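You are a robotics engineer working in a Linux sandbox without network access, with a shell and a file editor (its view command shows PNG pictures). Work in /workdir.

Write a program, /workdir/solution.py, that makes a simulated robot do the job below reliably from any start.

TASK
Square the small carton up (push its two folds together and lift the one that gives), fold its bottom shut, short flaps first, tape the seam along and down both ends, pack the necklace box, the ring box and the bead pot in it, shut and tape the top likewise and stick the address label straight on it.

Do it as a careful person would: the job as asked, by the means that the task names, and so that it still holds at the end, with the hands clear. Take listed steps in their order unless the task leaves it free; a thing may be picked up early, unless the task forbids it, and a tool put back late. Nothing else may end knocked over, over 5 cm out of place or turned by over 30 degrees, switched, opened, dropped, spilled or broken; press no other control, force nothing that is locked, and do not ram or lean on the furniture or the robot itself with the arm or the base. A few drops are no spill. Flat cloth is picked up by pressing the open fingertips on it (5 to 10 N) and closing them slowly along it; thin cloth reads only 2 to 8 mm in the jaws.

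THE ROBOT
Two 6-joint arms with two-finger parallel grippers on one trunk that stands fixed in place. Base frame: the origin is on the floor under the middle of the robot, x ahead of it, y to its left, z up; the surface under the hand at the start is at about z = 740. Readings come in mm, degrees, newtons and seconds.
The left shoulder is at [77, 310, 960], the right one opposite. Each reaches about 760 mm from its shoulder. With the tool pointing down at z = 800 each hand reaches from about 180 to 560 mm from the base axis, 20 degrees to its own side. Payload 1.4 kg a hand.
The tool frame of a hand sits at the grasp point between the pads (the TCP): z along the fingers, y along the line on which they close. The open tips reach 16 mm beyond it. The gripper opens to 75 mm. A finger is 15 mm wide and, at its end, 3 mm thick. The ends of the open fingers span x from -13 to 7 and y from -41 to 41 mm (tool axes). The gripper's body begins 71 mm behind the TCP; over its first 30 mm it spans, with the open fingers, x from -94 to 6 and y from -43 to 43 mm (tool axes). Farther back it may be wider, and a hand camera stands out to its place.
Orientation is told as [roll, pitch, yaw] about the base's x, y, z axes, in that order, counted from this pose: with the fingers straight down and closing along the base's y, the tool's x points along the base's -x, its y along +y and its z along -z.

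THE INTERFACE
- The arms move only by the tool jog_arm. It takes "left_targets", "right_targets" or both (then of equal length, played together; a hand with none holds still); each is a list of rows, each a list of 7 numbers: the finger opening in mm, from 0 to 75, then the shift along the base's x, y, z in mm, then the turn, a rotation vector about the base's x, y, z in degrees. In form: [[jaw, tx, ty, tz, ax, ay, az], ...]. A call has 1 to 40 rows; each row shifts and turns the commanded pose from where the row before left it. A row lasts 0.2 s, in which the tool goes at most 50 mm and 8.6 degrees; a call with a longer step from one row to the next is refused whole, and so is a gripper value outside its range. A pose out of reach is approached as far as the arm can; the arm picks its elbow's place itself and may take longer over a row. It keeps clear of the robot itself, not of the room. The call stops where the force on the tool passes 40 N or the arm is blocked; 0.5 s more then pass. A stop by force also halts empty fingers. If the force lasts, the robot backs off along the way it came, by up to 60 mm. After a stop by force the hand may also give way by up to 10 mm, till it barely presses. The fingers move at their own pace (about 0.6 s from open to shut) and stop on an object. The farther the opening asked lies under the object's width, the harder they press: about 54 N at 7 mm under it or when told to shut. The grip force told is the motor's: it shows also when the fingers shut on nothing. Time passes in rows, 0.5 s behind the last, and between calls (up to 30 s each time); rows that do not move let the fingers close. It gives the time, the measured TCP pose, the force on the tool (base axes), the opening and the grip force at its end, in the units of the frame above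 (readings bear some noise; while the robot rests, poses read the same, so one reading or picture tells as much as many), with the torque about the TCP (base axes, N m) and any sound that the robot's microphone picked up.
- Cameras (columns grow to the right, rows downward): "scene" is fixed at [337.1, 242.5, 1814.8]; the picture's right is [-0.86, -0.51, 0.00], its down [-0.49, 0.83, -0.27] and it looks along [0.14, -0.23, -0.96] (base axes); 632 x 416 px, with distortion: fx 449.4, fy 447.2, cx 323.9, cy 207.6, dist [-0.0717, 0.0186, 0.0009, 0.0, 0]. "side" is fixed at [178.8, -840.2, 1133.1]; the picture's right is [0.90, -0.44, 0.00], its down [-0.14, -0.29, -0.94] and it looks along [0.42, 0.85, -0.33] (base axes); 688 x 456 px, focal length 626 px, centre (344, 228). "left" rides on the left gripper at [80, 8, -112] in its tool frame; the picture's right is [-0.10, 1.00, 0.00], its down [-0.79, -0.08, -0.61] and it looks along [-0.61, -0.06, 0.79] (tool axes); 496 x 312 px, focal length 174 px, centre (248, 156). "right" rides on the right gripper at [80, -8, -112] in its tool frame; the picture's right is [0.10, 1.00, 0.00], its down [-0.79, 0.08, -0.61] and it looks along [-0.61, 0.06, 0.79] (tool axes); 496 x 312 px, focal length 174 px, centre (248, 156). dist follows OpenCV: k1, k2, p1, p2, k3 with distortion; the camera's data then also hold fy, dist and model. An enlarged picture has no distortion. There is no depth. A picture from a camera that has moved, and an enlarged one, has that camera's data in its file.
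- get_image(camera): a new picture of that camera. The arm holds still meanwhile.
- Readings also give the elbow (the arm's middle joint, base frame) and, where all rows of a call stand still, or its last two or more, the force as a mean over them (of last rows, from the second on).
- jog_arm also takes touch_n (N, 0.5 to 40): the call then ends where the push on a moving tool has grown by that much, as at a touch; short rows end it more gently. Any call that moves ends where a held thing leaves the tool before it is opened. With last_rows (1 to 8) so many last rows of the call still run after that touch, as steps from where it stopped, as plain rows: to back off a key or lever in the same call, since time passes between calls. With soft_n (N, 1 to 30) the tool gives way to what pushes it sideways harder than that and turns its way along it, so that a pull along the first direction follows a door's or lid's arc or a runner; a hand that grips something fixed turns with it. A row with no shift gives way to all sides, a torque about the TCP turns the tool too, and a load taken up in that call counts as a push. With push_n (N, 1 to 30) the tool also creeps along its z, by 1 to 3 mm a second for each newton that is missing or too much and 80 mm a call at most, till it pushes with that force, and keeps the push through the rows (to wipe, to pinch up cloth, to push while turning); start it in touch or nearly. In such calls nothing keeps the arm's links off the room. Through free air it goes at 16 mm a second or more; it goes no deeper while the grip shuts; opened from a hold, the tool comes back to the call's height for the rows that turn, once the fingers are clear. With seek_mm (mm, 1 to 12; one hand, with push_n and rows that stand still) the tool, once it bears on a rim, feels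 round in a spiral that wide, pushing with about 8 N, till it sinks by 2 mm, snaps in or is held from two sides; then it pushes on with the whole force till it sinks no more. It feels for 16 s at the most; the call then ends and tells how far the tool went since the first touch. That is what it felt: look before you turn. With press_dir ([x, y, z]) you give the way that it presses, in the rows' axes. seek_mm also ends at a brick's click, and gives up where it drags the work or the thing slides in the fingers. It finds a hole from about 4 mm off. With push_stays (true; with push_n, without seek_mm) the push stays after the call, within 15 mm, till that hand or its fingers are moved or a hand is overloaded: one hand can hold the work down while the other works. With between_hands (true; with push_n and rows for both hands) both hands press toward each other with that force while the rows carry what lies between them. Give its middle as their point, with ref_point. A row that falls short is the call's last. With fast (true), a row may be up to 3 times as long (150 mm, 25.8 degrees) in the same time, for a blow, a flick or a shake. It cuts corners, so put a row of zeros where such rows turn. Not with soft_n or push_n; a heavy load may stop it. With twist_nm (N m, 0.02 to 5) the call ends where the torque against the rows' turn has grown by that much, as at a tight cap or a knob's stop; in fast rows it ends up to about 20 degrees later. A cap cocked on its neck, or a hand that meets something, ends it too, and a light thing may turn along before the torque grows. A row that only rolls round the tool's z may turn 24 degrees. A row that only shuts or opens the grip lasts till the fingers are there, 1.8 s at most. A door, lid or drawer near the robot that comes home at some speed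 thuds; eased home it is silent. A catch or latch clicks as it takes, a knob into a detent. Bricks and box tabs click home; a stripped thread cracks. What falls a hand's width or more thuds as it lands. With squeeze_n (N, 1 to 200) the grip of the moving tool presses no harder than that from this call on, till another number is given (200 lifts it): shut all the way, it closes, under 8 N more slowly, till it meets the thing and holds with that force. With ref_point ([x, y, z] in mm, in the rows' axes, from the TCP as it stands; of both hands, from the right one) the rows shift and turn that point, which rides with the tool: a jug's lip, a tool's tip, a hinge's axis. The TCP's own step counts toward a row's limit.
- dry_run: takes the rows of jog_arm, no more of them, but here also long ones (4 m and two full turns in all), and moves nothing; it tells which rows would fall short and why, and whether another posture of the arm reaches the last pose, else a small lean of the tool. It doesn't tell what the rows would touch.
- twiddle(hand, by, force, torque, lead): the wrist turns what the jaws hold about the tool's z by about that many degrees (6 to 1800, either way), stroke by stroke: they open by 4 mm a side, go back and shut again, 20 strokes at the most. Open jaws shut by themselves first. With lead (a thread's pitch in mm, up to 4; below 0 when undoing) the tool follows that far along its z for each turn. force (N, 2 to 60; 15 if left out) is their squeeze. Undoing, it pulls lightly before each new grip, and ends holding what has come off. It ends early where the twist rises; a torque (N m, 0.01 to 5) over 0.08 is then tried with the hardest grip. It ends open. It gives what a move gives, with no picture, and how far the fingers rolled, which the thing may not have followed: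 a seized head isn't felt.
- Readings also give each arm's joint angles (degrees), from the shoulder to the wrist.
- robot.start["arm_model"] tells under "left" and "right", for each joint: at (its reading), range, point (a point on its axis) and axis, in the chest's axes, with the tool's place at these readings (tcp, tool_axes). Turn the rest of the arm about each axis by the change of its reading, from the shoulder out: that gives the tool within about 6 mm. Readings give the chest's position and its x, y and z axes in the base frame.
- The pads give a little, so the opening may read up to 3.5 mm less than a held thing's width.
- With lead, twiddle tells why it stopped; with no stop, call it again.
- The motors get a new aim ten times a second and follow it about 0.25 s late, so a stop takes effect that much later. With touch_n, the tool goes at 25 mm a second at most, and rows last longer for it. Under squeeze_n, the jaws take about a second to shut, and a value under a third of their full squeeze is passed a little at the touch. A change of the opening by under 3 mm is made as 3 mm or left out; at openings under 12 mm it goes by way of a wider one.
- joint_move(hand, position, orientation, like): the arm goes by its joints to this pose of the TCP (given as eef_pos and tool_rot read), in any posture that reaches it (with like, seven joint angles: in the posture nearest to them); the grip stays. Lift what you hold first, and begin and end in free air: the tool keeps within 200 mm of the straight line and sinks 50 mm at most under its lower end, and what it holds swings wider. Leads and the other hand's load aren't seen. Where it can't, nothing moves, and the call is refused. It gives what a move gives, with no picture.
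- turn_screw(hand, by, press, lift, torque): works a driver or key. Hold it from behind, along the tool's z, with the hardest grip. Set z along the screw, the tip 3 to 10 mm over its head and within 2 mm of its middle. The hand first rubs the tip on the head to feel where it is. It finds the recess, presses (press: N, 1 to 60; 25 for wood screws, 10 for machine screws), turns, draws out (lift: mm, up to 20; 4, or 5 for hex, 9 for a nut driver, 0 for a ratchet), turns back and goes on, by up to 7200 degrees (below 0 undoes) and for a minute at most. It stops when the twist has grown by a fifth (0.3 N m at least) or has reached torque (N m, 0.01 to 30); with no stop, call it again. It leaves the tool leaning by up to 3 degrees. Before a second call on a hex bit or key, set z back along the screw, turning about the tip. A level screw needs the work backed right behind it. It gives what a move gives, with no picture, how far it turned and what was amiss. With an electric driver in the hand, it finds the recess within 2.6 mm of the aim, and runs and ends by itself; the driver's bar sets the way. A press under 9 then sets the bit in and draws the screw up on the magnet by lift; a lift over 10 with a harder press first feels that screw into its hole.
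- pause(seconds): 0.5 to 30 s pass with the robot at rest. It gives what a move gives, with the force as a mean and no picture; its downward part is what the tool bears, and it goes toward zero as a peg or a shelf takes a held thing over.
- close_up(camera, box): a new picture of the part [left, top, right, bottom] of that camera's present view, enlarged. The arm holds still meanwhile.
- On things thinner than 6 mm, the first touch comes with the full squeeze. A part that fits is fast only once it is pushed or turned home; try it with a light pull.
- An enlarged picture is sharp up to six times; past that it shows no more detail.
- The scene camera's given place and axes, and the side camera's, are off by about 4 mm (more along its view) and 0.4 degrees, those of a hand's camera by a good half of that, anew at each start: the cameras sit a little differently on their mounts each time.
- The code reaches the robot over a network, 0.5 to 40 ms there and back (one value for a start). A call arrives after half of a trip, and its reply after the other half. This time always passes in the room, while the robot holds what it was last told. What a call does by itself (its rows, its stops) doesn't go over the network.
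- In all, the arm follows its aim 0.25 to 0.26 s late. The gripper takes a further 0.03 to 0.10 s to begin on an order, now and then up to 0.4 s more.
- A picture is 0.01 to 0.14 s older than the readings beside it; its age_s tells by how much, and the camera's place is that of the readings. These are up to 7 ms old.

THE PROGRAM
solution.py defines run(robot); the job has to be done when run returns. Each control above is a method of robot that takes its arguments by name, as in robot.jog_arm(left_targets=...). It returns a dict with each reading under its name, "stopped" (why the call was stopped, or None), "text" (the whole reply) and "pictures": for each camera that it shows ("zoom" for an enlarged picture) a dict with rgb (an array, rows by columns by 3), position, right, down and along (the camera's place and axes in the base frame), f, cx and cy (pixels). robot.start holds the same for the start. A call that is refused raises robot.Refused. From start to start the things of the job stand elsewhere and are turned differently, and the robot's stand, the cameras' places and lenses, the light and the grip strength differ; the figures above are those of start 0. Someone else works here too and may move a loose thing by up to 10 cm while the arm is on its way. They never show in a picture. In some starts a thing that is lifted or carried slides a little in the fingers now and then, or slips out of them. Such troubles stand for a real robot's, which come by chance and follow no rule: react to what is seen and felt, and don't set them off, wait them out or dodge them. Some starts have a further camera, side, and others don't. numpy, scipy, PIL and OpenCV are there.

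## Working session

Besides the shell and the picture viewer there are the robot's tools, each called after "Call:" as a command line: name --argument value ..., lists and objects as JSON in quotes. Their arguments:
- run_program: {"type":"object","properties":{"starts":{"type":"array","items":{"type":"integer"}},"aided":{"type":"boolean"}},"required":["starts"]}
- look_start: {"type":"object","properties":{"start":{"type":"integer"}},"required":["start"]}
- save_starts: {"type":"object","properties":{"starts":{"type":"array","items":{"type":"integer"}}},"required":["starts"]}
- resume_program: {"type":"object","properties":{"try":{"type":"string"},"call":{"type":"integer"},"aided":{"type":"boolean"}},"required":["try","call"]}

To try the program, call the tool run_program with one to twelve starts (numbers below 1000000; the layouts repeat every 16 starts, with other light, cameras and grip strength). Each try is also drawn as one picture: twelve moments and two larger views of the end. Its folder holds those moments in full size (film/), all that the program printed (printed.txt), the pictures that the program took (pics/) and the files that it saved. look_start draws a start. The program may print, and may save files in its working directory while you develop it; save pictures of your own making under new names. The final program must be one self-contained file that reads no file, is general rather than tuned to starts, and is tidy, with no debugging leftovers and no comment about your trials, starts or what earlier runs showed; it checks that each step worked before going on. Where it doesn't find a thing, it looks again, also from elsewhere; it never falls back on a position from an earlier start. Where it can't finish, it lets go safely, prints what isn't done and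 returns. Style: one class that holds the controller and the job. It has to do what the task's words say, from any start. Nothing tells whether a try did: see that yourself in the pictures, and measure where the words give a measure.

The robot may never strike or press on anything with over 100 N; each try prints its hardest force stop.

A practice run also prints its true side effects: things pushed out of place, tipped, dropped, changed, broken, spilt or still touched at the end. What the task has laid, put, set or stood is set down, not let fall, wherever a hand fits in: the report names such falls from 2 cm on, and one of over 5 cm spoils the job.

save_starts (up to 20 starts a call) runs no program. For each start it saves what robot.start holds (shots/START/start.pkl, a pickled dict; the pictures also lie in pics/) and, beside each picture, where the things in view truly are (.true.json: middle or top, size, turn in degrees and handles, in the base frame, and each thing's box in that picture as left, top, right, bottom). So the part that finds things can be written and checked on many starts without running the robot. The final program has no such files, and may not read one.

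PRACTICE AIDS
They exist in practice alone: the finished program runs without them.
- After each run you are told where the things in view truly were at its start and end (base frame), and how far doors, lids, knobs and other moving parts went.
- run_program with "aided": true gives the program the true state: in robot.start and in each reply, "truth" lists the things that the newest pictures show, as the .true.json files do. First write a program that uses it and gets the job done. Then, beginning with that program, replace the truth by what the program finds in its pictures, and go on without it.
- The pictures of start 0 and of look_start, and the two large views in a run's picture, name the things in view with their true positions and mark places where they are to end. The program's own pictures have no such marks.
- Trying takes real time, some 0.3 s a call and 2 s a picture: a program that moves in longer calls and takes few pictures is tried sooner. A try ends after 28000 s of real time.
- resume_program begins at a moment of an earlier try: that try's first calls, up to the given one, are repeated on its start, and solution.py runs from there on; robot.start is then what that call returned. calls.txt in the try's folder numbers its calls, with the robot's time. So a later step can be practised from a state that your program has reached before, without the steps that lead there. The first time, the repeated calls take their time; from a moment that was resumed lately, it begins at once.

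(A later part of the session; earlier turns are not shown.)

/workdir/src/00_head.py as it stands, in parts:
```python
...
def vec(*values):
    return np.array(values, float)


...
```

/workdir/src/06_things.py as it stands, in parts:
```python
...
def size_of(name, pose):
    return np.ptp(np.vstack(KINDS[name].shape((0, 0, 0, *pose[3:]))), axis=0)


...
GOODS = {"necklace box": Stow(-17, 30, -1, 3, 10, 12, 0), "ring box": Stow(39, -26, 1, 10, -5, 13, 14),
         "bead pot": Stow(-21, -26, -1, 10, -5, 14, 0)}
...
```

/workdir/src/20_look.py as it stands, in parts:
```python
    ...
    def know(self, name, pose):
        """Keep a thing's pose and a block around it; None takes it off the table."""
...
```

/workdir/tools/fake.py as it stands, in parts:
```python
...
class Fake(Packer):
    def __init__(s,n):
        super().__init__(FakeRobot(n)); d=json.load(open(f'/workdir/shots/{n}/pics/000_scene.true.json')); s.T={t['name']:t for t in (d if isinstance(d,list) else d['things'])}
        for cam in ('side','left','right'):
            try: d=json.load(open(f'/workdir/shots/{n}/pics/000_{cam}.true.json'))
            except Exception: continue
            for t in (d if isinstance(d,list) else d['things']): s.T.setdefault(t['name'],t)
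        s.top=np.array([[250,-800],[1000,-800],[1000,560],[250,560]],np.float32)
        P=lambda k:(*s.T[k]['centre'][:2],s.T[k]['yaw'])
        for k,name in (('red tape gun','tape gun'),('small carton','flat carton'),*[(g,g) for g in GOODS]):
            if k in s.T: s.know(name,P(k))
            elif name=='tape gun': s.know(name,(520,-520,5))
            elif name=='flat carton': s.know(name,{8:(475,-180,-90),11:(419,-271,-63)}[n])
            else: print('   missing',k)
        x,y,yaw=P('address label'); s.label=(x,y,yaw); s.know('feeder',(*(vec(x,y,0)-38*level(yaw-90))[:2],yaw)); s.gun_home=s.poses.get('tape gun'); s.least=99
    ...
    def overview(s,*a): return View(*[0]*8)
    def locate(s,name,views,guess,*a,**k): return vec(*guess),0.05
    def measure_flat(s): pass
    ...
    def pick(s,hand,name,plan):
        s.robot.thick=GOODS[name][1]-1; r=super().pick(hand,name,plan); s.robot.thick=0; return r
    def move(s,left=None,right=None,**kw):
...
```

```bash
cd /workdir && cat src/40_square.py src/50_carton.py
```

```text
    # ---------------------------------------------------------------- squaring the carton up

    @staticmethod
    def flat_points(pose):
        return placed([grid(np.linspace(-102, 242, 13), np.linspace(-122, 122, 9), (8,))], *pose)[0]

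    @staticmethod
    def folds(pose, swings, slope=35.5):
        """The ways of squaring up: fingertips at the near fold, one at the far fold, and that fold between two of them.

        The tips slope so that, with one corner on the table, another one meets the fold between its two walls."""
        seam, Q = level(pose[2]), turn(Z, pose[2] + 90)
        R = Q @ turn(Z, -swings[1]) @ turn(X, slope) @ DOWN @ turn(Z, -58)
        heel, upper = vec(7, -40.5, 16), vec(7, 37.5, 16)
        near, aside = vec(*pose[:2], TABLE) - seam * 112 - Q[:, 0] * 16, Q[:, 0] * (Q[:, 0] @ R @ (NIB - upper) - 20)

        def stop(along=0.0, down=0.0, up=0.0, lean=35, back=0.0):
            tool = Q @ turn(Z, swings[0]) @ turn(X, -lean) @ DOWN
            return touch(near + Z * (up + 3.5) - seam * back, tool, 0, seam * along - Z * down, vec(0, -3, 16))

        def edge(force=0.0, down=0.0, up=0.0, back=0.0):
            span = aside + seam * np.sqrt(341 ** 2 - up ** 2) + Z * (up + R[2] @ (NIB - heel))
            return touch(near + span + seam * back, R, 75, -unit(span) * force - Z * down, NIB)

        def notch(angle, along=0.0, down=0.0, off=NONE):
            span = aside + seam * (204 + 140 * cos(angle) + 12 * max(0, -cos(angle) / sin(angle)))
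            way = touch(near + span + off + Z * (7 + 140 * sin(angle) - R[2] @ (upper - NIB)), R, 75, -unit(span) * along, NIB)
            return way._replace(force=way.force - Z * down, torque=way.torque + touch(NONE, R, 75, -Z * down, upper).torque)

        return stop, edge, notch

    def swings(self, pose, need):
        """How far each hand has to swing round its fold to square a carton up there; None if one of them can't."""
        def ease(hand, swing):
            stop, edge, notch = self.folds(pose, (swing, swing))
            ways = {"left": [stop(), stop(up=60), *(stop(lean=48, up=up, back=0.65 * up) for up in (0, 25, 50))],
                    "right": [edge(back=24), edge(up=50, back=24), notch(65), notch(135)]}
            return self.ease(hand, ways[hand], FIXED)

        found = [next((swing for swing in options if ease(hand, swing) > need), None)
                 for hand, options in (("left", (0, 10, 20)), ("right", range(16, 49, 8)))]
        return None if None in found else found

    def work_place(self):
        """Poses through which the flat carton can slide to a place where both hands can square it up."""
        start = self.poses["flat carton"]
        goals = sorted(grid(range(430, 501, 10), range(-210, -69, 10), range(-92, -67, 4)),
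                       key=lambda goal: norm((goal - (456, -140, -84)) * vec(1, 0.6, 2)))
        first = self.gap(self.flat_points(start), FIXED)
        for need, goal in [(3.5, start)] * bool((np.abs(start - (460, -140, -81)) <= (35, 70, 13)).all()) + list(product((8, 6, 4), goals)):
            if self.gap(self.flat_points(goal), FIXED) < 2 * need or not self.swings(goal, need):
                continue
            for detour in sorted(grid((-50, 0, 50), (-50, 0, 50), (0,)), key=norm):
                path = [start + (goal - start) * s + detour * sin(180 * s) for s in np.linspace(0, 1, 13)]
                if all(self.gap(self.flat_points(pose), FIXED) > min(first - 1, 8) for pose in path):
                    return path
        raise Trouble("there is no room to square the carton up")

    def drag(self, path, pull):
        """Slide the flat carton through some poses, with the fingertips of both hands pressed on it."""
        half = path[len(path) // 2]
        towards = turn(Z, -half[2]) @ unit(vec(60, 300, 0) - vec(*half[:2], 0) - 70 * level(half[2]))
        lines, tools = {}, {}
        for hand, side in SIDE.items():
            spot = vec(70, 0, 0) + side * 100 * towards
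            lines[hand] = [placed([spot + Z * np.interp(spot[0], (-100, 40), (6, 11))], *pose)[0] for pose in path]
            facing = unit(vec(60, 300 * side, 0) - lines[hand][0] * vec(1, 1, 0))
            tools[hand] = self.reaching(hand, [*lines[hand], lines[hand][0] + Z * 60, lines[hand][-1] + Z * 60], grasp_axes(facing, -8))

        def ways(k, up=0.0, press=0.0, pull=0.0):
            return [touch(line[k] + Z * up, tools[hand], 0, unit(line[max(k, 1)] - line[max(k, 1) - 1] + Z * 1e-3) * pull - Z * press)
                    for hand, line in lines.items()]

        self.approach(*ways(0, 60))
        self.move(*ways(0, 12), speed=100)
        self.move(*ways(0, 0, 6), speed=30, rest=1)
        self.move(*zip(*[ways(k, 0, 6, pull) for k in range(len(path))]), speed=70, rest=1)
        self.move(*zip(ways(-1, 0, 4), ways(-1, 4), ways(-1, 60)), speed=100)
        self.know("flat carton", path[-1])

    def make_room(self):
        """Put the goods out of the way and slide the flat carton to the place of work."""
        for attempt in range(6):
            path = self.work_place()
            goal = path[-1]
            zone = [self.flat_points(pose) for pose in path[::2]] + placed([grid((-190, -150, -110), range(-80, 81, 20), (8,))], *goal)
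            self.clear_away(np.vstack([*zone, WORK]))
            self.park("left")
            self.measure_flat()
            if norm(self.poses["flat carton"] - path[0]) > 8:
                continue
            if norm(goal - path[0]) < 4:
                return
            strokes = int(abs(goal[2] - path[0][2]) / 45) + 1
            self.drag(path[:int(np.ceil(12 / strokes)) + 1], 2.4 + 0.4 * attempt)
            self.park("left", "right")
            self.measure_flat(); log('dragged', path[0], goal, self.poses["flat carton"])
        raise Trouble("the flat carton can't be slid into place")

    def square_up(self):
        """Push the carton's two folds together, harder and harder, and lift the one that gives."""
        self.make_room()
        pose = self.poses["flat carton"]
        stop, edge, notch = self.folds(pose, self.swings(pose, 6) or self.swings(pose, 2))

        def span():
            return norm(self.tip("left") - self.tip("right", NIB))

        self.approach(stop(up=60), edge(up=50, back=24))
        self.move(stop(up=8), edge(up=8, back=24), speed=100, rest=1)
        self.move(stop(0, 6), edge(0, 2.5, back=24), speed=25)
        self.move([stop(3, 6), stop(7, 6), stop(7, 6)], [edge(7, 2), edge(10), edge(10, up=25)], speed=35, rest=1)
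        flat = span(); log('flat', flat)
        if abs(flat - 337) > 10:
            raise Trouble("the folds weren't caught")
        self.know("carton", (*pose[:2] - 2 * level(pose[2])[:2], pose[2], 90, 9, 0, 0, 0, 0, 0))
        for force in (23, 28, 33):
            self.move(stop(0.8 * force, 6), edge(force, up=28), speed=60, rest=2)
            self.move([stop(11, 6), stop(7, 6)], [edge(15, up=52), notch(45, 8, 1)], speed=80, rest=1); log('span', force, span())
            if flat - span() > 9:
                break
        if not 9 < flat - span() < 45:
            raise Trouble("the fold didn't give")
        self.bend_over(stop, notch, level(pose[2]))

    def reopen(self):
        """Square up a carton that has sunk back part of the way."""
        x, y, yaw, _, skewed = self.poses["carton"][:5]
        seam = level(yaw)
        pose = vec(x, y, yaw) - (72 * sin(skewed) + 4) * seam
        stop, _, notch = self.folds(pose, self.swings(pose, 2) or (0, 24))
        self.approach(stop(up=60), notch(90 - skewed, off=Z * 4 + seam * 45))
        self.move([stop(up=8), stop(0, 6)], [notch(90 - skewed, off=seam * gap) for gap in (30, 15)], speed=60, rest=1)
        self.move([stop(3, 6), stop(7, 6)], [notch(90 - skewed, 3), notch(max(90 - skewed, 45), 8, 1)], speed=50, rest=1)
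        self.expect(x=pose[0], y=pose[1], skewed=9)
        self.bend_over(stop, notch, seam)

    def bend_over(self, stop, notch, seam):
        """Bend the walls so far past upright that they spring back to about square."""
        self.move([stop(4, 6, lean=lean) for lean in (38, 44, 48)], [notch(*step) for step in ((65, 5, 3), (88, 3.5, 5), (105, 2, 7))], speed=80)
        self.go("left", [stop(lean=48), stop(lean=48, up=160, back=104)])
        self.go("right", [notch(120, 0.5, 7), notch(135, 0, 7)], speed=80, rest=2)
        self.go("right", [notch(120, 0, 2), notch(105, 0, 1), notch(90), notch(78, off=Z * 4), notch(78, off=Z * 60 + seam * 25)], speed=70)

    # ---------------------------------------------------------------- handling the opened carton

    def frame(self):
        """The point on the table under the carton's middle, the seam's direction, and the direction across it."""
        x, y, yaw = self.poses["carton"][:3]
        return vec(x, y, TABLE), level(yaw), level(yaw + 90)

    def expect(self, **changes):
        """Note what a step should have changed on the carton."""
        names = ("x", "y", "yaw", "tilt", "skewed", "left", "right", "near", "far", "lower")
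        self.know("carton", [changes.get(name, value) for name, value in zip(names, self.poses["carton"])])

    def stage(self):
        """How far the standing carton's upper end is shut."""
        return int(norm(STAGES - self.poses["carton"][5:9]).argmin())

    def reach_stage(self, stage):
        self.expect(skewed=0, **dict(zip(("left", "right", "near", "far"), STAGES[stage])))

    def measure(self):
        """Measure the carton with the scene camera; of the states that it may be in, take the one that fits best."""
        expected = self.poses["carton"]
        view = self.overview(vec(*expected[:2], TABLE + 100), 700)

        def match(guess, within=170):
            spread = (12, 12, 5, 0, 2 if self.seams or guess[6] > 45 else 8)
            return self.locate("carton", [view], guess, within, spread, turns=30, but=("flat carton",))

        pose, misfit = match(expected)
        shut = 90 * bool(self.seams)
        others = []
        if self.former is not None and np.abs(self.former - expected)[[3, 9]].max() > 45:
            others += [match(self.former)]
        if misfit > 0.2:
            others += [match((*expected[:3], 90, 0, *[shut] * 4, 0)), match((*expected[:3], 0, 0, 0, 0, 0, 0, shut))]
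        for other, worse in others:
            if worse < misfit - 0.015:
                log('   other', other, round(worse, 3), 'against', pose, round(misfit, 3))
                pose, misfit = other, worse
        if "flat carton" in self.poses:
            flat, worse = self.locate("flat carton", [view], self.poses["flat carton"], 130, turns=30, but=("carton",))
            self.know("flat carton", flat if worse < misfit else None)
            if worse < misfit:
                return self.know("carton", None)
        self.misfit = misfit
        if misfit > 0.3:
            raise Trouble("the carton isn't seen in any state that it should be in")
        self.know("carton", pose)

    def stand(self):
        """Pinch a long flap and stand the carton at its place; one that lies on its side is tipped on to its far end."""
        x, y, yaw, tilt, skewed = self.poses["carton"][:5]
        goal, lower = FOLDING[bool(self.seams)], 90 * bool(self.seams)
        skews = (skewed, 0) if self.seams else (-skewed if tilt else skewed, -18)        # a standing carton springs back further

        def pinch(slant, share=0.0, jaw=0.0, back=0.0, up=0.0):
            angle, skew = 90 - tilt * (1 - share), np.interp(share, (0, 1), skews)
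            *place, course = vec(x, y, yaw) + (goal - (x, y, yaw)) * share
            seam, across = level(course), level(course + 90)
            middle = vec(*place, TABLE + up + 73 * cos(angle) + (52 + 70 * cos(lower)) * sin(angle))
            flap = -across * (102 + back) + Z * (72 * cos(skew) + 0.1 * back) - seam * (30 + 72 * sin(skew))
            R = turn(-seam, angle + slant * (1 - share)) @ axes(cos(60) * across + sin(60) * seam, across)
            return touch(middle + turn(-seam, angle) @ flap, R, jaw, at=vec(0, 0, 12))

        slants = range(15, 37, 3) if tilt else (0, -8, 8)
        pinch = partial(pinch, max(slants, key=lambda slant: min(self.ease("left", [pinch(slant), pinch(slant, back=50)]), 7)))
        self.travel("left", pinch(0, 50, 50))
        self.confirm()
        self.go("left", pinch(0, 50), speed=100, rest=1)
        self.go("left", pinch(0), rest=4)
        if self.width("left") < 1:
            raise Trouble("the flap wasn't caught")
        self.go("left", [pinch(share, up=np.interp(share, (0, 0.2, 1), (10, 25, 20))) for share in np.linspace(0, 1, 7)], speed=120)
        self.go("left", pinch(1)._replace(force=-2 * Z), speed=30, rest=2)
        self.expect(x=goal[0], y=goal[1], yaw=goal[2], tilt=0, skewed=skews[1], left=0, right=0, near=0, far=-3, lower=lower)
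        self.go("left", pinch(1, 50), rest=2)
        self.go("left", pinch(1, 50, 70))

    def rim(self):
        """The middle of the carton's upper face, once that is shut."""
        return self.frame()[0] + Z * (106.5 + 69 * cos(self.poses["carton"][-1]))

    def fold_short(self, hand):
        """Fold the short flap on a hand's side in, so far that it stays there; the other hand backs the opposite wall."""
        middle, seam, across = self.rim() - Z * 7, *self.frame()[1:]
        other, inward = OTHER[hand], seam * SIDE[hand]
        hinge = (seam * 101.7 + across * 14) * SIDE[hand]
        tools = {"left": axes(turn(seam, 20) @ (seam * sin(30) - Z * cos(30)), -across),
                 "right": axes(turn(seam, 32) @ (-seam * sin(3) - Z * cos(3)), -across)}

        def ways(angle, force=0.0, gap=0.0, up=0.0):
            along, onto = inward * sin(angle) + Z * cos(angle), inward * cos(angle) - Z * sin(angle)
            level_force = force * max(cos(angle), 0)
            fold = touch(middle - hinge + along * (59 if force else 55) - onto * 3 + Z * up, tools[hand], 36,
                         onto * force - Z * 0.3 * level_force, vec(0, -18 * np.sign(tools[hand][:, 1] @ inward), 16))
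            back = touch(middle + hinge + inward * (5 + gap) + Z * (1.3 * up - 14), tools[other], 0, -inward * level_force)
            return (fold, back) if hand == "left" else (back, fold)

        self.approach(*ways(-15, gap=18, up=60))
        self.move(*ways(-15, gap=18), speed=100, rest=1)
        steps = ((0, 1), (10, 3.5), (20, 5.5), (30, 6), (45, 6), (60, 6), (75, 6), (90, 6), (105, 5), (118, 5), (128, 6))
        self.move(*zip(*[ways(*step) for step in steps]), speed=40, rest=1); log('short', (self.pose(hand)[0] - self.way[hand].p) @ np.column_stack([inward, across, Z]))
        if norm(self.pose(hand)[0] - self.way[hand].p) > 30:
            raise Trouble("the flap isn't felt under the finger")
        self.reach_stage(1 if hand == "right" else 2)
        self.move(*zip(*[ways(angle, gap=12) for angle in (120, 100, 80, 60, 40)], ways(30, gap=12, up=50)), speed=80)

    def fold_long(self, side):
        """Pinch the far (1) or the near (-1) long flap and fold it; the right hand keeps the short ones under the first."""
        middle, seam, across = self.rim(), *self.frame()[1:]

        def hold(up, aside=12):
            return touch(middle - across * aside + Z * up, axes(turn(seam, 33) @ -Z, -across), 75)

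        def pinch(angle, jaw=0.0, down=0.0, twist=0.0, back=0.0):
            T, forward = turn(seam, side * angle), -Z * cos(72) + seam * sin(72)
            point = middle - Z * 3.5 + side * across * 70 - seam * 82 + T @ (Z * 54 + side * across * 2 - forward * back)
            way = touch(point, T @ axes(forward, -Z), jaw, -Z * down, at=vec(0, 0, 12))
            return way._replace(torque=way.torque + side * seam * twist)

        self.approach(pinch(0, 45, back=60), hold(110) if side == 1 else self.way["right"])
        self.move(pinch(0, 45), hold(-10) if side == 1 else None, speed=100, rest=1)
        self.go("left", pinch(0), rest=3)
        if self.width("left") < 1:
            raise Trouble("the flap wasn't caught")
        self.go("left", [pinch(angle, 0, 7, twist) for angle, twist in ((0, 0), (15, 0.3), (30, 0.15), (45, 0))], speed=60, spin=30)
        if side == 1:
            self.go("right", hold(110, 30))
            self.park("right")
        self.go("left", [pinch(angle, 0, 5) for angle in (60, 84)], speed=60, spin=30, rest=2)
        if self.width("left") < 1:
            raise Trouble("the flap has slipped out")
        self.reach_stage(3 if side == 1 else 4)
        self.go("left", [pinch(60, 0, 3), pinch(42)])
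        self.go("left", pinch(42, 34), rest=1)
        self.go("left", pinch(42, 34, back=45))

    def carry(self, path, force):
        """Press two fingertips on the carton's ends and take the axle between them through some points, each with a yaw."""
        body = np.vstack(hand_parts(0)) - TIP
        body = body[body[:, 2] < 0] / norm(body[body[:, 2] < 0])[:, None]

        def way(hand, R, point, yaw, gap=0.0, force=0.0):
            inward, R = level(yaw) * SIDE[hand], turn(Z, yaw) @ R
            return touch(point - inward * (103.5 + gap), R, 0, inward * force, max(TIPS, key=lambda at: inward @ R @ at))

        def tool(hand):
            def slope(R):           # by how many degrees the hand keeps off the wall
                return -np.degrees((SIDE[hand] * body @ R[0]).max())

            def merit(R):
                ways = [way(hand, R, *path[k], 20) for k in (0, len(path) // 2, -1)]
                low = min(self.hand_points(hand, *way[:3])[:, 2].min() for way in ways) - TABLE
                return min(self.ease(hand, ways, self.others("carton")), low - 8, slope(R))

            options = [axes(level(90 - 90 * SIDE[hand] + swing) * cos(pitch) - Z * sin(pitch), Z) @ turn(Z, roll)
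                       for swing, pitch, roll in product(range(-60, 31, 6), (15, 25, 35, 45), range(0, 360, 15))]
            return max((R for R in options if slope(R) > 4), key=merit)

        tools = {hand: tool(hand) for hand in SIDE}

        def ways(*where):
            return [way(hand, R, *where) for hand, R in tools.items()]

        self.approach(*ways(*path[0], 22))
        self.move(*ways(*path[0], 8), speed=80)
        self.move(*ways(*path[0], 0, force), speed=30, rest=1)
        self.move(*zip(*[ways(*step, 0, force) for step in path]), speed=50, rest=1)
        self.move(*zip(ways(*path[-1]), ways(*path[-1], 22)), speed=70)

    def slide(self, goal):
        """Slide the standing carton to a place."""
        height = self.rim()[2] - 55
        self.carry([(vec(x, y, height) - 25 * level(yaw + 90), yaw) for x, y, yaw in np.linspace(self.poses["carton"][:3], goal, 5)], 5)
        self.expect(x=goal[0], y=goal[1], yaw=goal[2])

    def roll_over(self):
        """Lift the carton, which stands on its open flaps, by an axle near its front, and let it swing down on its back."""
        middle, _, across = self.frame()
        yaw = self.poses["carton"][2]
        path = ((-43, 118), (-43, 140), (-43, 160), (-20, 162), (5, 157), (30, 147), (50, 134), (63, 120), (65, 113))
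        self.carry([(middle + across * forward + Z * up, yaw) for forward, up in path], 8)
        self.know("carton", (*(middle + across * 70)[:2], yaw, 90, 0, 90, 90, 90, 90, 0))
```

```bash
cd /workdir && cat src/60_tape.py src/70_label.py; cat dev/q22.py dev/q8.py dev/go.py mk.sh lg.sh
```

```text
    # ---------------------------------------------------------------- the tape gun
    # Its frame lies in the roller: x forward, y along the roller, z up as it is used. A grip is the tool's pose in it.

    @staticmethod
    def gun_frame(pose, up=0.0):
        """The frame of the gun that lies on its side."""
        Q = turn(Z, pose[2])
        return vec(*pose[:2], TABLE + 29 + up) + Q @ vec(142, -52, 0), np.column_stack([Q[:, 0], -Z, Q[:, 1]])

    @staticmethod
    def gun_grip(slant, side):
        """A grip across the handle, with the camera on the roll's side (1) or away from it (-1)."""
        return vec(-192, 9, 30), axes(vec(sin(slant), cos(slant), 0), side * X)

    @staticmethod
    def gun_way(grip, roller, G, push=NONE, weight=4.7, jaw=0.0):
        """The way that brings the gun's frame to a pose, bears its weight and pushes with the roller."""
        p = roller + G @ grip[0]
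        torque = np.cross(roller - p, push) + np.cross(roller + G @ vec(-130, 0, 45) - p, weight * Z)
        return Way(p, G @ grip[1], jaw, push + weight * Z, torque / 1000)

    def gun_ease(self, grip, *poses):
        return self.ease("right", [self.gun_way(grip, *self.gun_frame(pose, up), jaw=55) for pose in poses for up in (0, 70)],
                         self.others("tape gun"))

    def lift_gun(self, plan):
        """Grip the gun where it is seen and lift it; plan(pose) gives the grip."""
        for _ in range(6):
            pose = self.poses["tape gun"]
            self.travel("right", self.gun_way(plan(pose), *self.gun_frame(pose, 80), weight=0, jaw=75))
            if not self.is_there("right", "tape gun", 15):
                continue
            pose = self.poses["tape gun"]
            if self.gun_ease(plan(pose), pose) < 0:
                break
            way = self.gun_way(plan(pose), *self.gun_frame(pose), weight=0, jaw=55)
            miss = self.settle("right", way._replace(p=way.p + Z * 45))
            if not self.is_there("right", "tape gun", 12):
                continue
            self.go("right", way._replace(p=way.p + miss), speed=80, rest=1)
            self.go("right", self.shifted("right", jaw=0), rest=4)
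            if abs(self.width("right") - 22) < 4:
                (roller, G), (p, R) = self.gun_frame(pose), self.pose("right")
                self.grip = (p - roller) @ G, G.T @ R
                self.gun_home = pose if self.gun_home is None else self.gun_home
                self.take("right", "tape gun", pose)
                self.go("right", self.gun_way(self.grip, *self.gun_frame(pose, 30)), speed=60)
                return pose
            self.let_go("right", 55)
            self.go("right", self.shifted("right", Z * 80))
        raise Trouble("the tape gun can't be gripped")

    def lay_gun(self, pose):
        self.travel("right", self.gun_way(self.grip, *self.gun_frame(pose, 30)))
        self.go("right", self.gun_way(self.grip, *self.gun_frame(pose, 10)), speed=60)
        self.go("right", self.gun_way(self.grip, *self.gun_frame(pose), weight=1), speed=25, rest=1)
        self.let_go("right", 55)
        self.know("tape gun", pose)
        self.go("right", self.shifted("right", Z * 80))

    def turn_gun(self, goal):
        """Lay the gun down in another pose; goal(pose) gives it."""
        self.lay_gun(goal(self.lift_gun(lambda pose: max(
            (self.gun_grip(slant, -1) for slant in range(10, 41, 5)), key=lambda grip: min(self.gun_ease(grip, pose, goal(pose)), 7)))))

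    def take_gun(self):
        """Take the gun up as it is held for taping; if the wrist can't turn that far, turn the gun first."""
        grip = self.gun_grip(17, 1)

        def handy(pose):
            changes = sorted(grid((0, -25, -50), (0, 25, -25), range(-60, 61, 5)), key=norm)
            goals = [vec(*(pose[:2] + 50 * (level(pose[2] + change[2]) - level(pose[2]))[:2] + change[:2]), pose[2] + change[2]) for change in changes]
            return max(goals, key=lambda goal: min(self.gun_ease(grip, goal), 9))

        if self.gun_ease(grip, self.poses["tape gun"]) < 5:
            self.turn_gun(handy)
        return self.lift_gun(lambda _: grip)

    def tape_seam(self):
        """Lay the tape up the right end, along the seam and down the left end, while the left hand holds the carton."""
        middle, seam, across = self.rim(), *self.frame()[1:]
        aside = 0.0

        def gun(along, up, pitch, push=0.0, down=0.0):
            G = np.column_stack([seam * cos(pitch) - Z * sin(pitch), across, seam * sin(pitch) + Z * cos(pitch)])
            return self.gun_way(self.grip, middle + seam * along + across * aside + Z * up, G, seam * push - Z * down)

        def run(*step, left=None, speed=40):
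            """Move the gun; gives where the roller has got to, and steers it back to the seam."""
            nonlocal aside
            self.move(left, gun(*step), speed=speed, rest=1)
            p, R = self.pose("right")
            along, off, up = (p - R @ self.grip[1].T @ self.grip[0] - middle) @ np.column_stack([seam, across, Z])
            aside = np.clip(aside - 0.4 * off, -10, 10); self.note_tape(f'{vec(*step)} {aside:.1f}', vec(along, off, up))
            return along, up

        def hold(up, jaw, down=0.0, brace=0.0, off=0.0, lean=0.0):
            R = turn(seam, -lean) @ axes(seam * sin(41) - Z * cos(41), -seam)
            return touch(middle + seam * 10 + across * off + Z * up, R, jaw, seam * brace - Z * down)

        def beside(up, down=0.0, brace=0.0):
            R = turn(seam, -44) @ turn(across, -28) @ turn(Z, -21) @ axes(-Z, -seam)
            return touch(middle - seam * 28 + across * 52 + Z * up, R, 0, seam * brace - Z * down)

        self.approach(hold(85, 75, off=11, lean=14), gun(155, -46, 92))
        self.go("left", [hold(59, 75, off=11, lean=14), hold(59, 75, lean=14), hold(46, 75),      # one finger outside each flap
                         hold(20, 75, 6), hold(12, 50, 8), hold(0, 40, 15)], speed=50, rest=2)
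        run(135, -46, 92)
        run(122, -46, 92)
        run(115.5, -46, 92, speed=25)
        run(115.5, -46, 92, -5, left=hold(0, 40, 15, 2))
        wall = run(115.5, -18, 90, -5, -1)[0]
        for up, push in ((-11, 3.5), (-5, 3), *((up, 2.5) for up in range(0, 33, 4))):
            reached = run(wall, up, 88, -push, -1, left=hold(0, 40, 15, 0.4 * push))[0]
            if reached < wall - 16:
                break
        aside = 0.0
        run(min(reached, wall - 20), 12, 88, -1, 4, left=hold(0, 40, 15, 1))
        run(60, 12, 88, -1, 8)
        self.go("left", [hold(0, 40), hold(30, 40), beside(30)], speed=100)
        self.go("left", [beside(5), beside(0, 14)], speed=40, rest=1)
        for along, pitch in ((30, 79), (0, 70), (-30, 59), (-55, 50)):
            run(along, 12, pitch, -1, 9)
        reached, top = run(-74, 12, 36, -1, 7)
        for along in range(-82, -140, -5):
            reached, up = run(along, 12, 36, -1, 6 if reached > -92 else 4.5)
            if up < top - 9:
                break
        aside = 0.0
        run(-115.5, -12, 36, 1.5, 1)
        run(-115.5, -14, 36, 6.5, 1, left=beside(0, 14, -2.5))
        run(-115.5, -29, 38, 6.5, 1)
        run(-115.5, -44, 42, 6.5, 1)
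        run(-115.5, -44, 55, 5, 1)
        run(-115.5, -44, 55, left=beside(0, 14))
        run(-145, -44, 55)
        self.go("left", [beside(0), beside(40)], speed=100)
        self.reach_stage(5)
        self.park("left")

    def tape(self):
        """Tape the seam that is up, and look whether the tape lies along all of it and down both ends."""
        pose = self.take_gun()
        self.tape_seam()
        self.lay_gun(pose)
        self.park("right")
        self.measure()
        middle, seam, across = self.rim(), *self.frame()[1:]

        def taped(view, line):
            """Tape is redder than the card beside it, or brighter where it shines."""
            sheet = line[:, None] + across * vec(-56, -48, -8, 0, 8, 48, 56)[:, None]
            red, light = (np.median(tone[:, 2:5], axis=1) - np.median(tone[:, (0, 1, 5, 6)], axis=1)
                          for tone in (sample(view, view.red, sheet), sample(view, view.light, sheet)))
            log('tape', ((red + 0.25 * np.maximum(light, 0)) * 100).round().astype(int))
            return (red + 0.25 * np.maximum(light, 0) < 0.03).sum() < 2

        whole = taped(self.overview(middle, 330), middle + seam * np.arange(-96, 97, 8)[:, None])
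        for hand, side in SIDE.items():
            edge = middle - side * seam * 104
            view = self.look_at(hand, edge - Z * 30, 200, lambda way: 3 * side * (way.p + way.R @ LENS) @ seam, heights=(15, 25, 35, 45))
            whole &= taped(view, edge - Z * np.arange(9, 31, 3)[:, None])
            self.park(hand)
        if not whole:
            raise Trouble("the tape doesn't cover the seam and both ends")
        self.seams += 1

    # ---------------------------------------------------------------- the label
    # It is pinched by its overhanging end; a pinch is how far the hand swings off its length, and the camera's side.

    @staticmethod
    def label_way(point, yaw, pinch, pitch, jaw=0.0):
        """The way that holds the label at a point, heading for yaw and sloping down along its length."""
        swing, side = pinch
        return touch(point, turn(level(yaw + 90), pitch) @ axes(level(yaw + swing), side * level(yaw + swing + 90)), jaw)

    def find_label(self):
        """Measure the label on its feeder; it heads away from its overhanging end."""
        feeder = self.poses["feeder"]
        point = vec(*feeder[:2], LABEL_HEIGHT)
        for look in (partial(self.overview, point, 330), partial(self.look_at, "left", point, 230)):
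            pose, misfit = self.locate("label", [look()], feeder, 130, but=("feeder",))
            if misfit < 0.2:
                self.know("label", pose)
                return vec(*pose[:2], LABEL_HEIGHT), nearest(pose[2], heading(feeder - pose), 180)
        raise Trouble("the label isn't seen on its feeder")

    def label_plan(self, middle, yaw):
        """The ways that pinch the label, its pinch and how much room these and the sticking on leave."""
        def ways(pinch, pitch):
            forward = level(yaw + pinch[0])
            R = turn(np.cross(Z, forward), pitch) @ self.label_way(NONE, yaw, pinch, 0).R
            point = middle - level(yaw) * 31 - level(yaw + 90) * 10 * sin(pinch[0])
            return [touch(point + offset, R, jaw) for offset, jaw in
                    ((Z * 25 - forward * 45, 36), (-forward * 34, 36), (NONE, 36), (Z * 15 - level(yaw) * 8, 0), (Z * 70 - level(yaw) * 20, 0))]

        def room(pinch, pitch):
            lying = [self.label_way(self.label_spot(-33) + Z * up, self.poses["carton"][2], pinch, 25) for up in (5, 60)]
            return min(self.ease("left", ways(pinch, pitch), self.others("feeder", "label")), self.ease("left", lying, FIXED),
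                       self.gap(self.hand_points("left", *ways(pinch, pitch)[2][:3]), ["feeder"]) + 5)

        options = product(product(range(-70, -9, 10), (1, -1)), (20, 30, 40))
        pinch, pitch = max(options, key=lambda option: min(room(*option), 8) - 0.03 * abs(option[0][0]) - 0.06 * option[1])
        return ways(pinch, pitch), pinch, room(pinch, pitch)

    def label_spot(self, along):
        """A point on the middle line of the label's place, which is on the far long flap."""
        _, seam, across = self.frame()
        return self.rim() + seam * along + across * 35

    def take_label(self):
        """Pinch the label and peel it off its feeder."""
        ways, self.pinch, room = self.label_plan(*self.find_label())
        if room < 7.5 and not self.stands_at(self.rolling):
            self.slide(self.rolling)
            self.review()
            ways, self.pinch, room = self.label_plan(*self.find_label())
        if room < 2:
            raise Trouble("the label can't be reached")
        self.travel("left", ways[0])
        self.know("label", None)
        miss = self.settle("left", ways[1])
        ways = [way._replace(p=way.p + miss) for way in ways[2:]]
        self.go("left", ways[0], speed=50, rest=1)
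        self.go("left", ways[0]._replace(jaw=0), rest=4)
        flat = self.label_way(NONE, 0, self.pinch, 0)
        self.held["left"] = (grid((-15, 30, 78), (-32, 32), (-10, 0)) - flat.p) @ flat.R
        self.go("left", ways[1:], speed=35, rest=1)

    def stick_label(self):
        """Lay the label on the carton, along its seam, and press it on with the right hand."""
        if not len(self.held["left"]):
            self.take_label()
        yaw, across = self.poses["carton"][2], self.frame()[2]
        miss, askew = NONE, 0.0

        def hanging(pose):          # the label from the fingertips on
            return [vec(*pose[:2], self.tip("left")[2]) + grid((0, 76), (-30, 30), (0,)) @ turn(Y, 32).T @ turn(Z, pose[2]).T]

        def lay(along, up, jaw=0.0):
            return self.label_way(self.label_spot(along) - miss + Z * up, yaw - askew, self.pinch, 25, jaw)

        def press(along, aside, up=0.0, force=0.0):
            return touch(self.label_spot(along) + across * aside + Z * up, grasp_axes(-across, -22), 30, -Z * force)

        def dab(*spots):
            for spot in spots:
                self.go("right", [self.shifted("right", Z * 12), press(*spot, 12), press(*spot, 3)], speed=80)
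                self.go("right", press(*spot, 0, 7), speed=40, rest=3)

        self.travel("left", lay(-20, 75))
        view = self.overview(self.label_spot(0) + Z * 50, 380)
        pose, _, misfit = fit([self.sight(view, "label", ("feeder", "carton"))], hanging, (*self.tip("left")[:2], yaw), (8, 8, 5))
        if misfit > 0.3:
            self.let_go("left", 30)
            raise Trouble("the label isn't in the hand")
        self.confirm(view)
        miss, askew = (vec(*pose[:2], 0) - self.tip("left")) * vec(1, 1, 0), pose[2] - yaw; self.trace_label('fit', miss, askew, misfit)
        miss = miss - self.settle("left", lay(-20, 55))
        self.go("left", [lay(-20, 40), lay(-27, 25), lay(-33, 6)], speed=30, rest=1)
        self.travel("right", press(24, 0, 50))
        dab((24, 0))
        self.go("left", lay(-33, 12, 12), speed=30, rest=2)
        self.held["left"] = np.zeros((0, 3))
        self.go("left", [lay(-58, 14, 12), lay(-90, 40, 12)], speed=25); self.trace_label('away')
        self.park("left")
        dab(*product((8, 24), (-15, 15)), *product((-8, -24), (15, -15)))
        self.go("right", self.shifted("right", Z * 60))
        self.park("right")
        self.measure()
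        self.labelled = self.label_stuck()
        if not self.labelled:
            raise Trouble("the label isn't seen to lie straight on the carton")

    def label_stuck(self):
        middle, yaw = self.label_spot(0), self.poses["carton"][2]
        sight = self.sight(self.overview(middle, 330), "label", ("feeder", "carton"))
        pose, _, misfit = fit([sight], lambda pose: [part + Z * (middle[2] - LABEL_HEIGHT) for part in KINDS["label"].shape(pose)],
                              (*middle[:2], yaw), (12, 12, 6)); log('label', pose - (*middle[:2], yaw), misfit); self.trace_label('end')
        return misfit < 0.2 and abs(pose[2] - yaw) < 6
exec(open('/workdir/dev/q13.py').read().split("if __name__")[0])
for n in map(int,sys.argv[1:]):
    c=Fake(n); c.work(); print(n,{k:v[3] for k,v in c.stat.items() if v[3]>60})
exec(open('/workdir/tools/fake.py').read())
import sys
for n in map(int,sys.argv[1:]):
    t=time.time(); c=Fake(n); print('== layout',n); c.work(); print(len(c.steps),c.robot.n,round(c.least,1),round(time.time()-t)); print({k:v for k,v in c.stat.items() if v[0]<6 or v[1]<15})
def main(c,n):
    c.work()
#!/bin/bash
cd /workdir; cat src/[0-8]*.py src/90_dev.py "$@" > solution.py; mkdir -p /tmp/mk; cd /tmp/mk; python3 -c "import runpy; runpy.run_path('/workdir/solution.py')" && (python3 -m pyflakes /workdir/solution.py 2>/dev/null | grep -i undefined; echo built)
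#!/bin/bash
# lg.sh run [exclude-regex]
cd /workdir; for r in runs/$1_start*; do echo "== $r"; grep -v 't#' $r/log.txt | grep -vE "^confirm [0-9]{1,2}$|heard: rip$|${2:-^zzz}" | awk '/IK#/{if(!(($1) in s)){s[$1]=1;print};next}{print}' | cut -c1-190; done
```

```bash
cd /workdir && python3 - <<'E'
s=open('tools/fake.py').read()
s=s.replace("if k in s.T: s.know(name,P(k))","if k in s.T: s.know(name,(*P(k),*[0]*(name in GOODS)))")
s=s.replace("s.robot.thick=GOODS[name][1]-1;","s.robot.thick=size_of(name,s.poses[name])[1]-1;")
s=s.replace("def locate(s,name,views,guess,*a,**k): return vec(*guess),0.05","def locate(s,name,views,guess,*a,**k): return vec(*guess),0.05")
open('tools/fake.py','w').write(s)
E
cat dev/q13.py | head -30; cat tools/env.py; (time python3 dev/q22.py 2 14) 2>&1 | tail -20
```

```text
exec(open('/workdir/tools/fake.py').read())
import sys
def quick(s,hand,goal,upright=False,speed=0): s.move(**{hand:goal},speed=500,spin=42) if 0 else (s.way.__setitem__(hand,goal), s.asked.__setitem__(hand,s.command(hand,goal)), s.robot.r.update({hand+'_eef_pos':s.asked[hand][0],hand+'_tool_rot':Rotation.from_matrix(s.asked[hand][1]@DOWN.T).as_euler('xyz',degrees=True)}), s.read.update(s.robot.r))
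Fake.travel=quick
if __name__=='__main__':
 for place in ((465,-175,-54),(473,-182,-54),(480,-188,-55),(478,-198,-56)):
  FOLDING[:]=place; out={}
  for seams in (0,1):
    c=Fake(2); c.survey(); c.know('flat carton',None); c.seams=seams
    for g,p in zip(GOODS,((380,40,0),(380,35,0),(380,35,0))): c.know(g,None)
    c.know('carton',(*(ROLLING[:2]+70*level(36)[:2] if seams else (460,-150)),-54 if seams else -75,90,0,*[90*seams]*4,0)); c.robot.thick=2; c.stand()
    if seams:
        for g in GOODS: c.know(g,(360,35,0)); c.pack(g)
    c.robot.thick=2; c.fold_short('right'); c.fold_short('left'); c.fold_long(1); c.fold_long(-1); c.slide(TAPING)
    out.update({k:v[0] for k,v in c.stat.items() if k[:4]!='pick'})
  print(place,out)
import glob
src=''.join(open(f).read() for f in sorted(glob.glob('/workdir/src/[0-8]*.py')))
exec(src)
np.set_printoptions(precision=1, suppress=True, linewidth=170)
The carton is packed, taped and labelled.
2 {'square_upl': 66, 'square_upr': 106, 'fold_shortl': 66, 'fold_longl': 79, 'tape_seaml': 106, 'fold_shortTl': 72, 'fold_longTl': 81, 'tape_seamTl': 106}
The carton is packed, taped and labelled.
14 {'square_upl': 83, 'square_upr': 108, 'fold_shortl': 66, 'fold_longl': 79, 'tape_seaml': 106, 'fold_shortTl': 72, 'fold_longTl': 81, 'tape_seamTl': 106}

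real	2m38.386s
user	2m37.164s
sys	0m0.239s
```

```bash
cd /workdir && (python3 dev/q8.py 1 > /tmp/a1.txt 2>&1 & python3 dev/q8.py 8 > /tmp/a2.txt 2>&1; wait; cat /tmp/a1.txt /tmp/a2.txt); ./mk.sh dev/go.py
```

```text
== layout 1
The carton is packed, taped and labelled.
23 417 4.5 146
{'square_upr': [24, 8, 'tape gun', 107], 'carryTr': [8, 8, 'tape gun', 32]}
== layout 8
The carton is packed, taped and labelled.
23 401 4.1 126
{'carryTr': [8, 8, 'tape gun', 32]}
built
```

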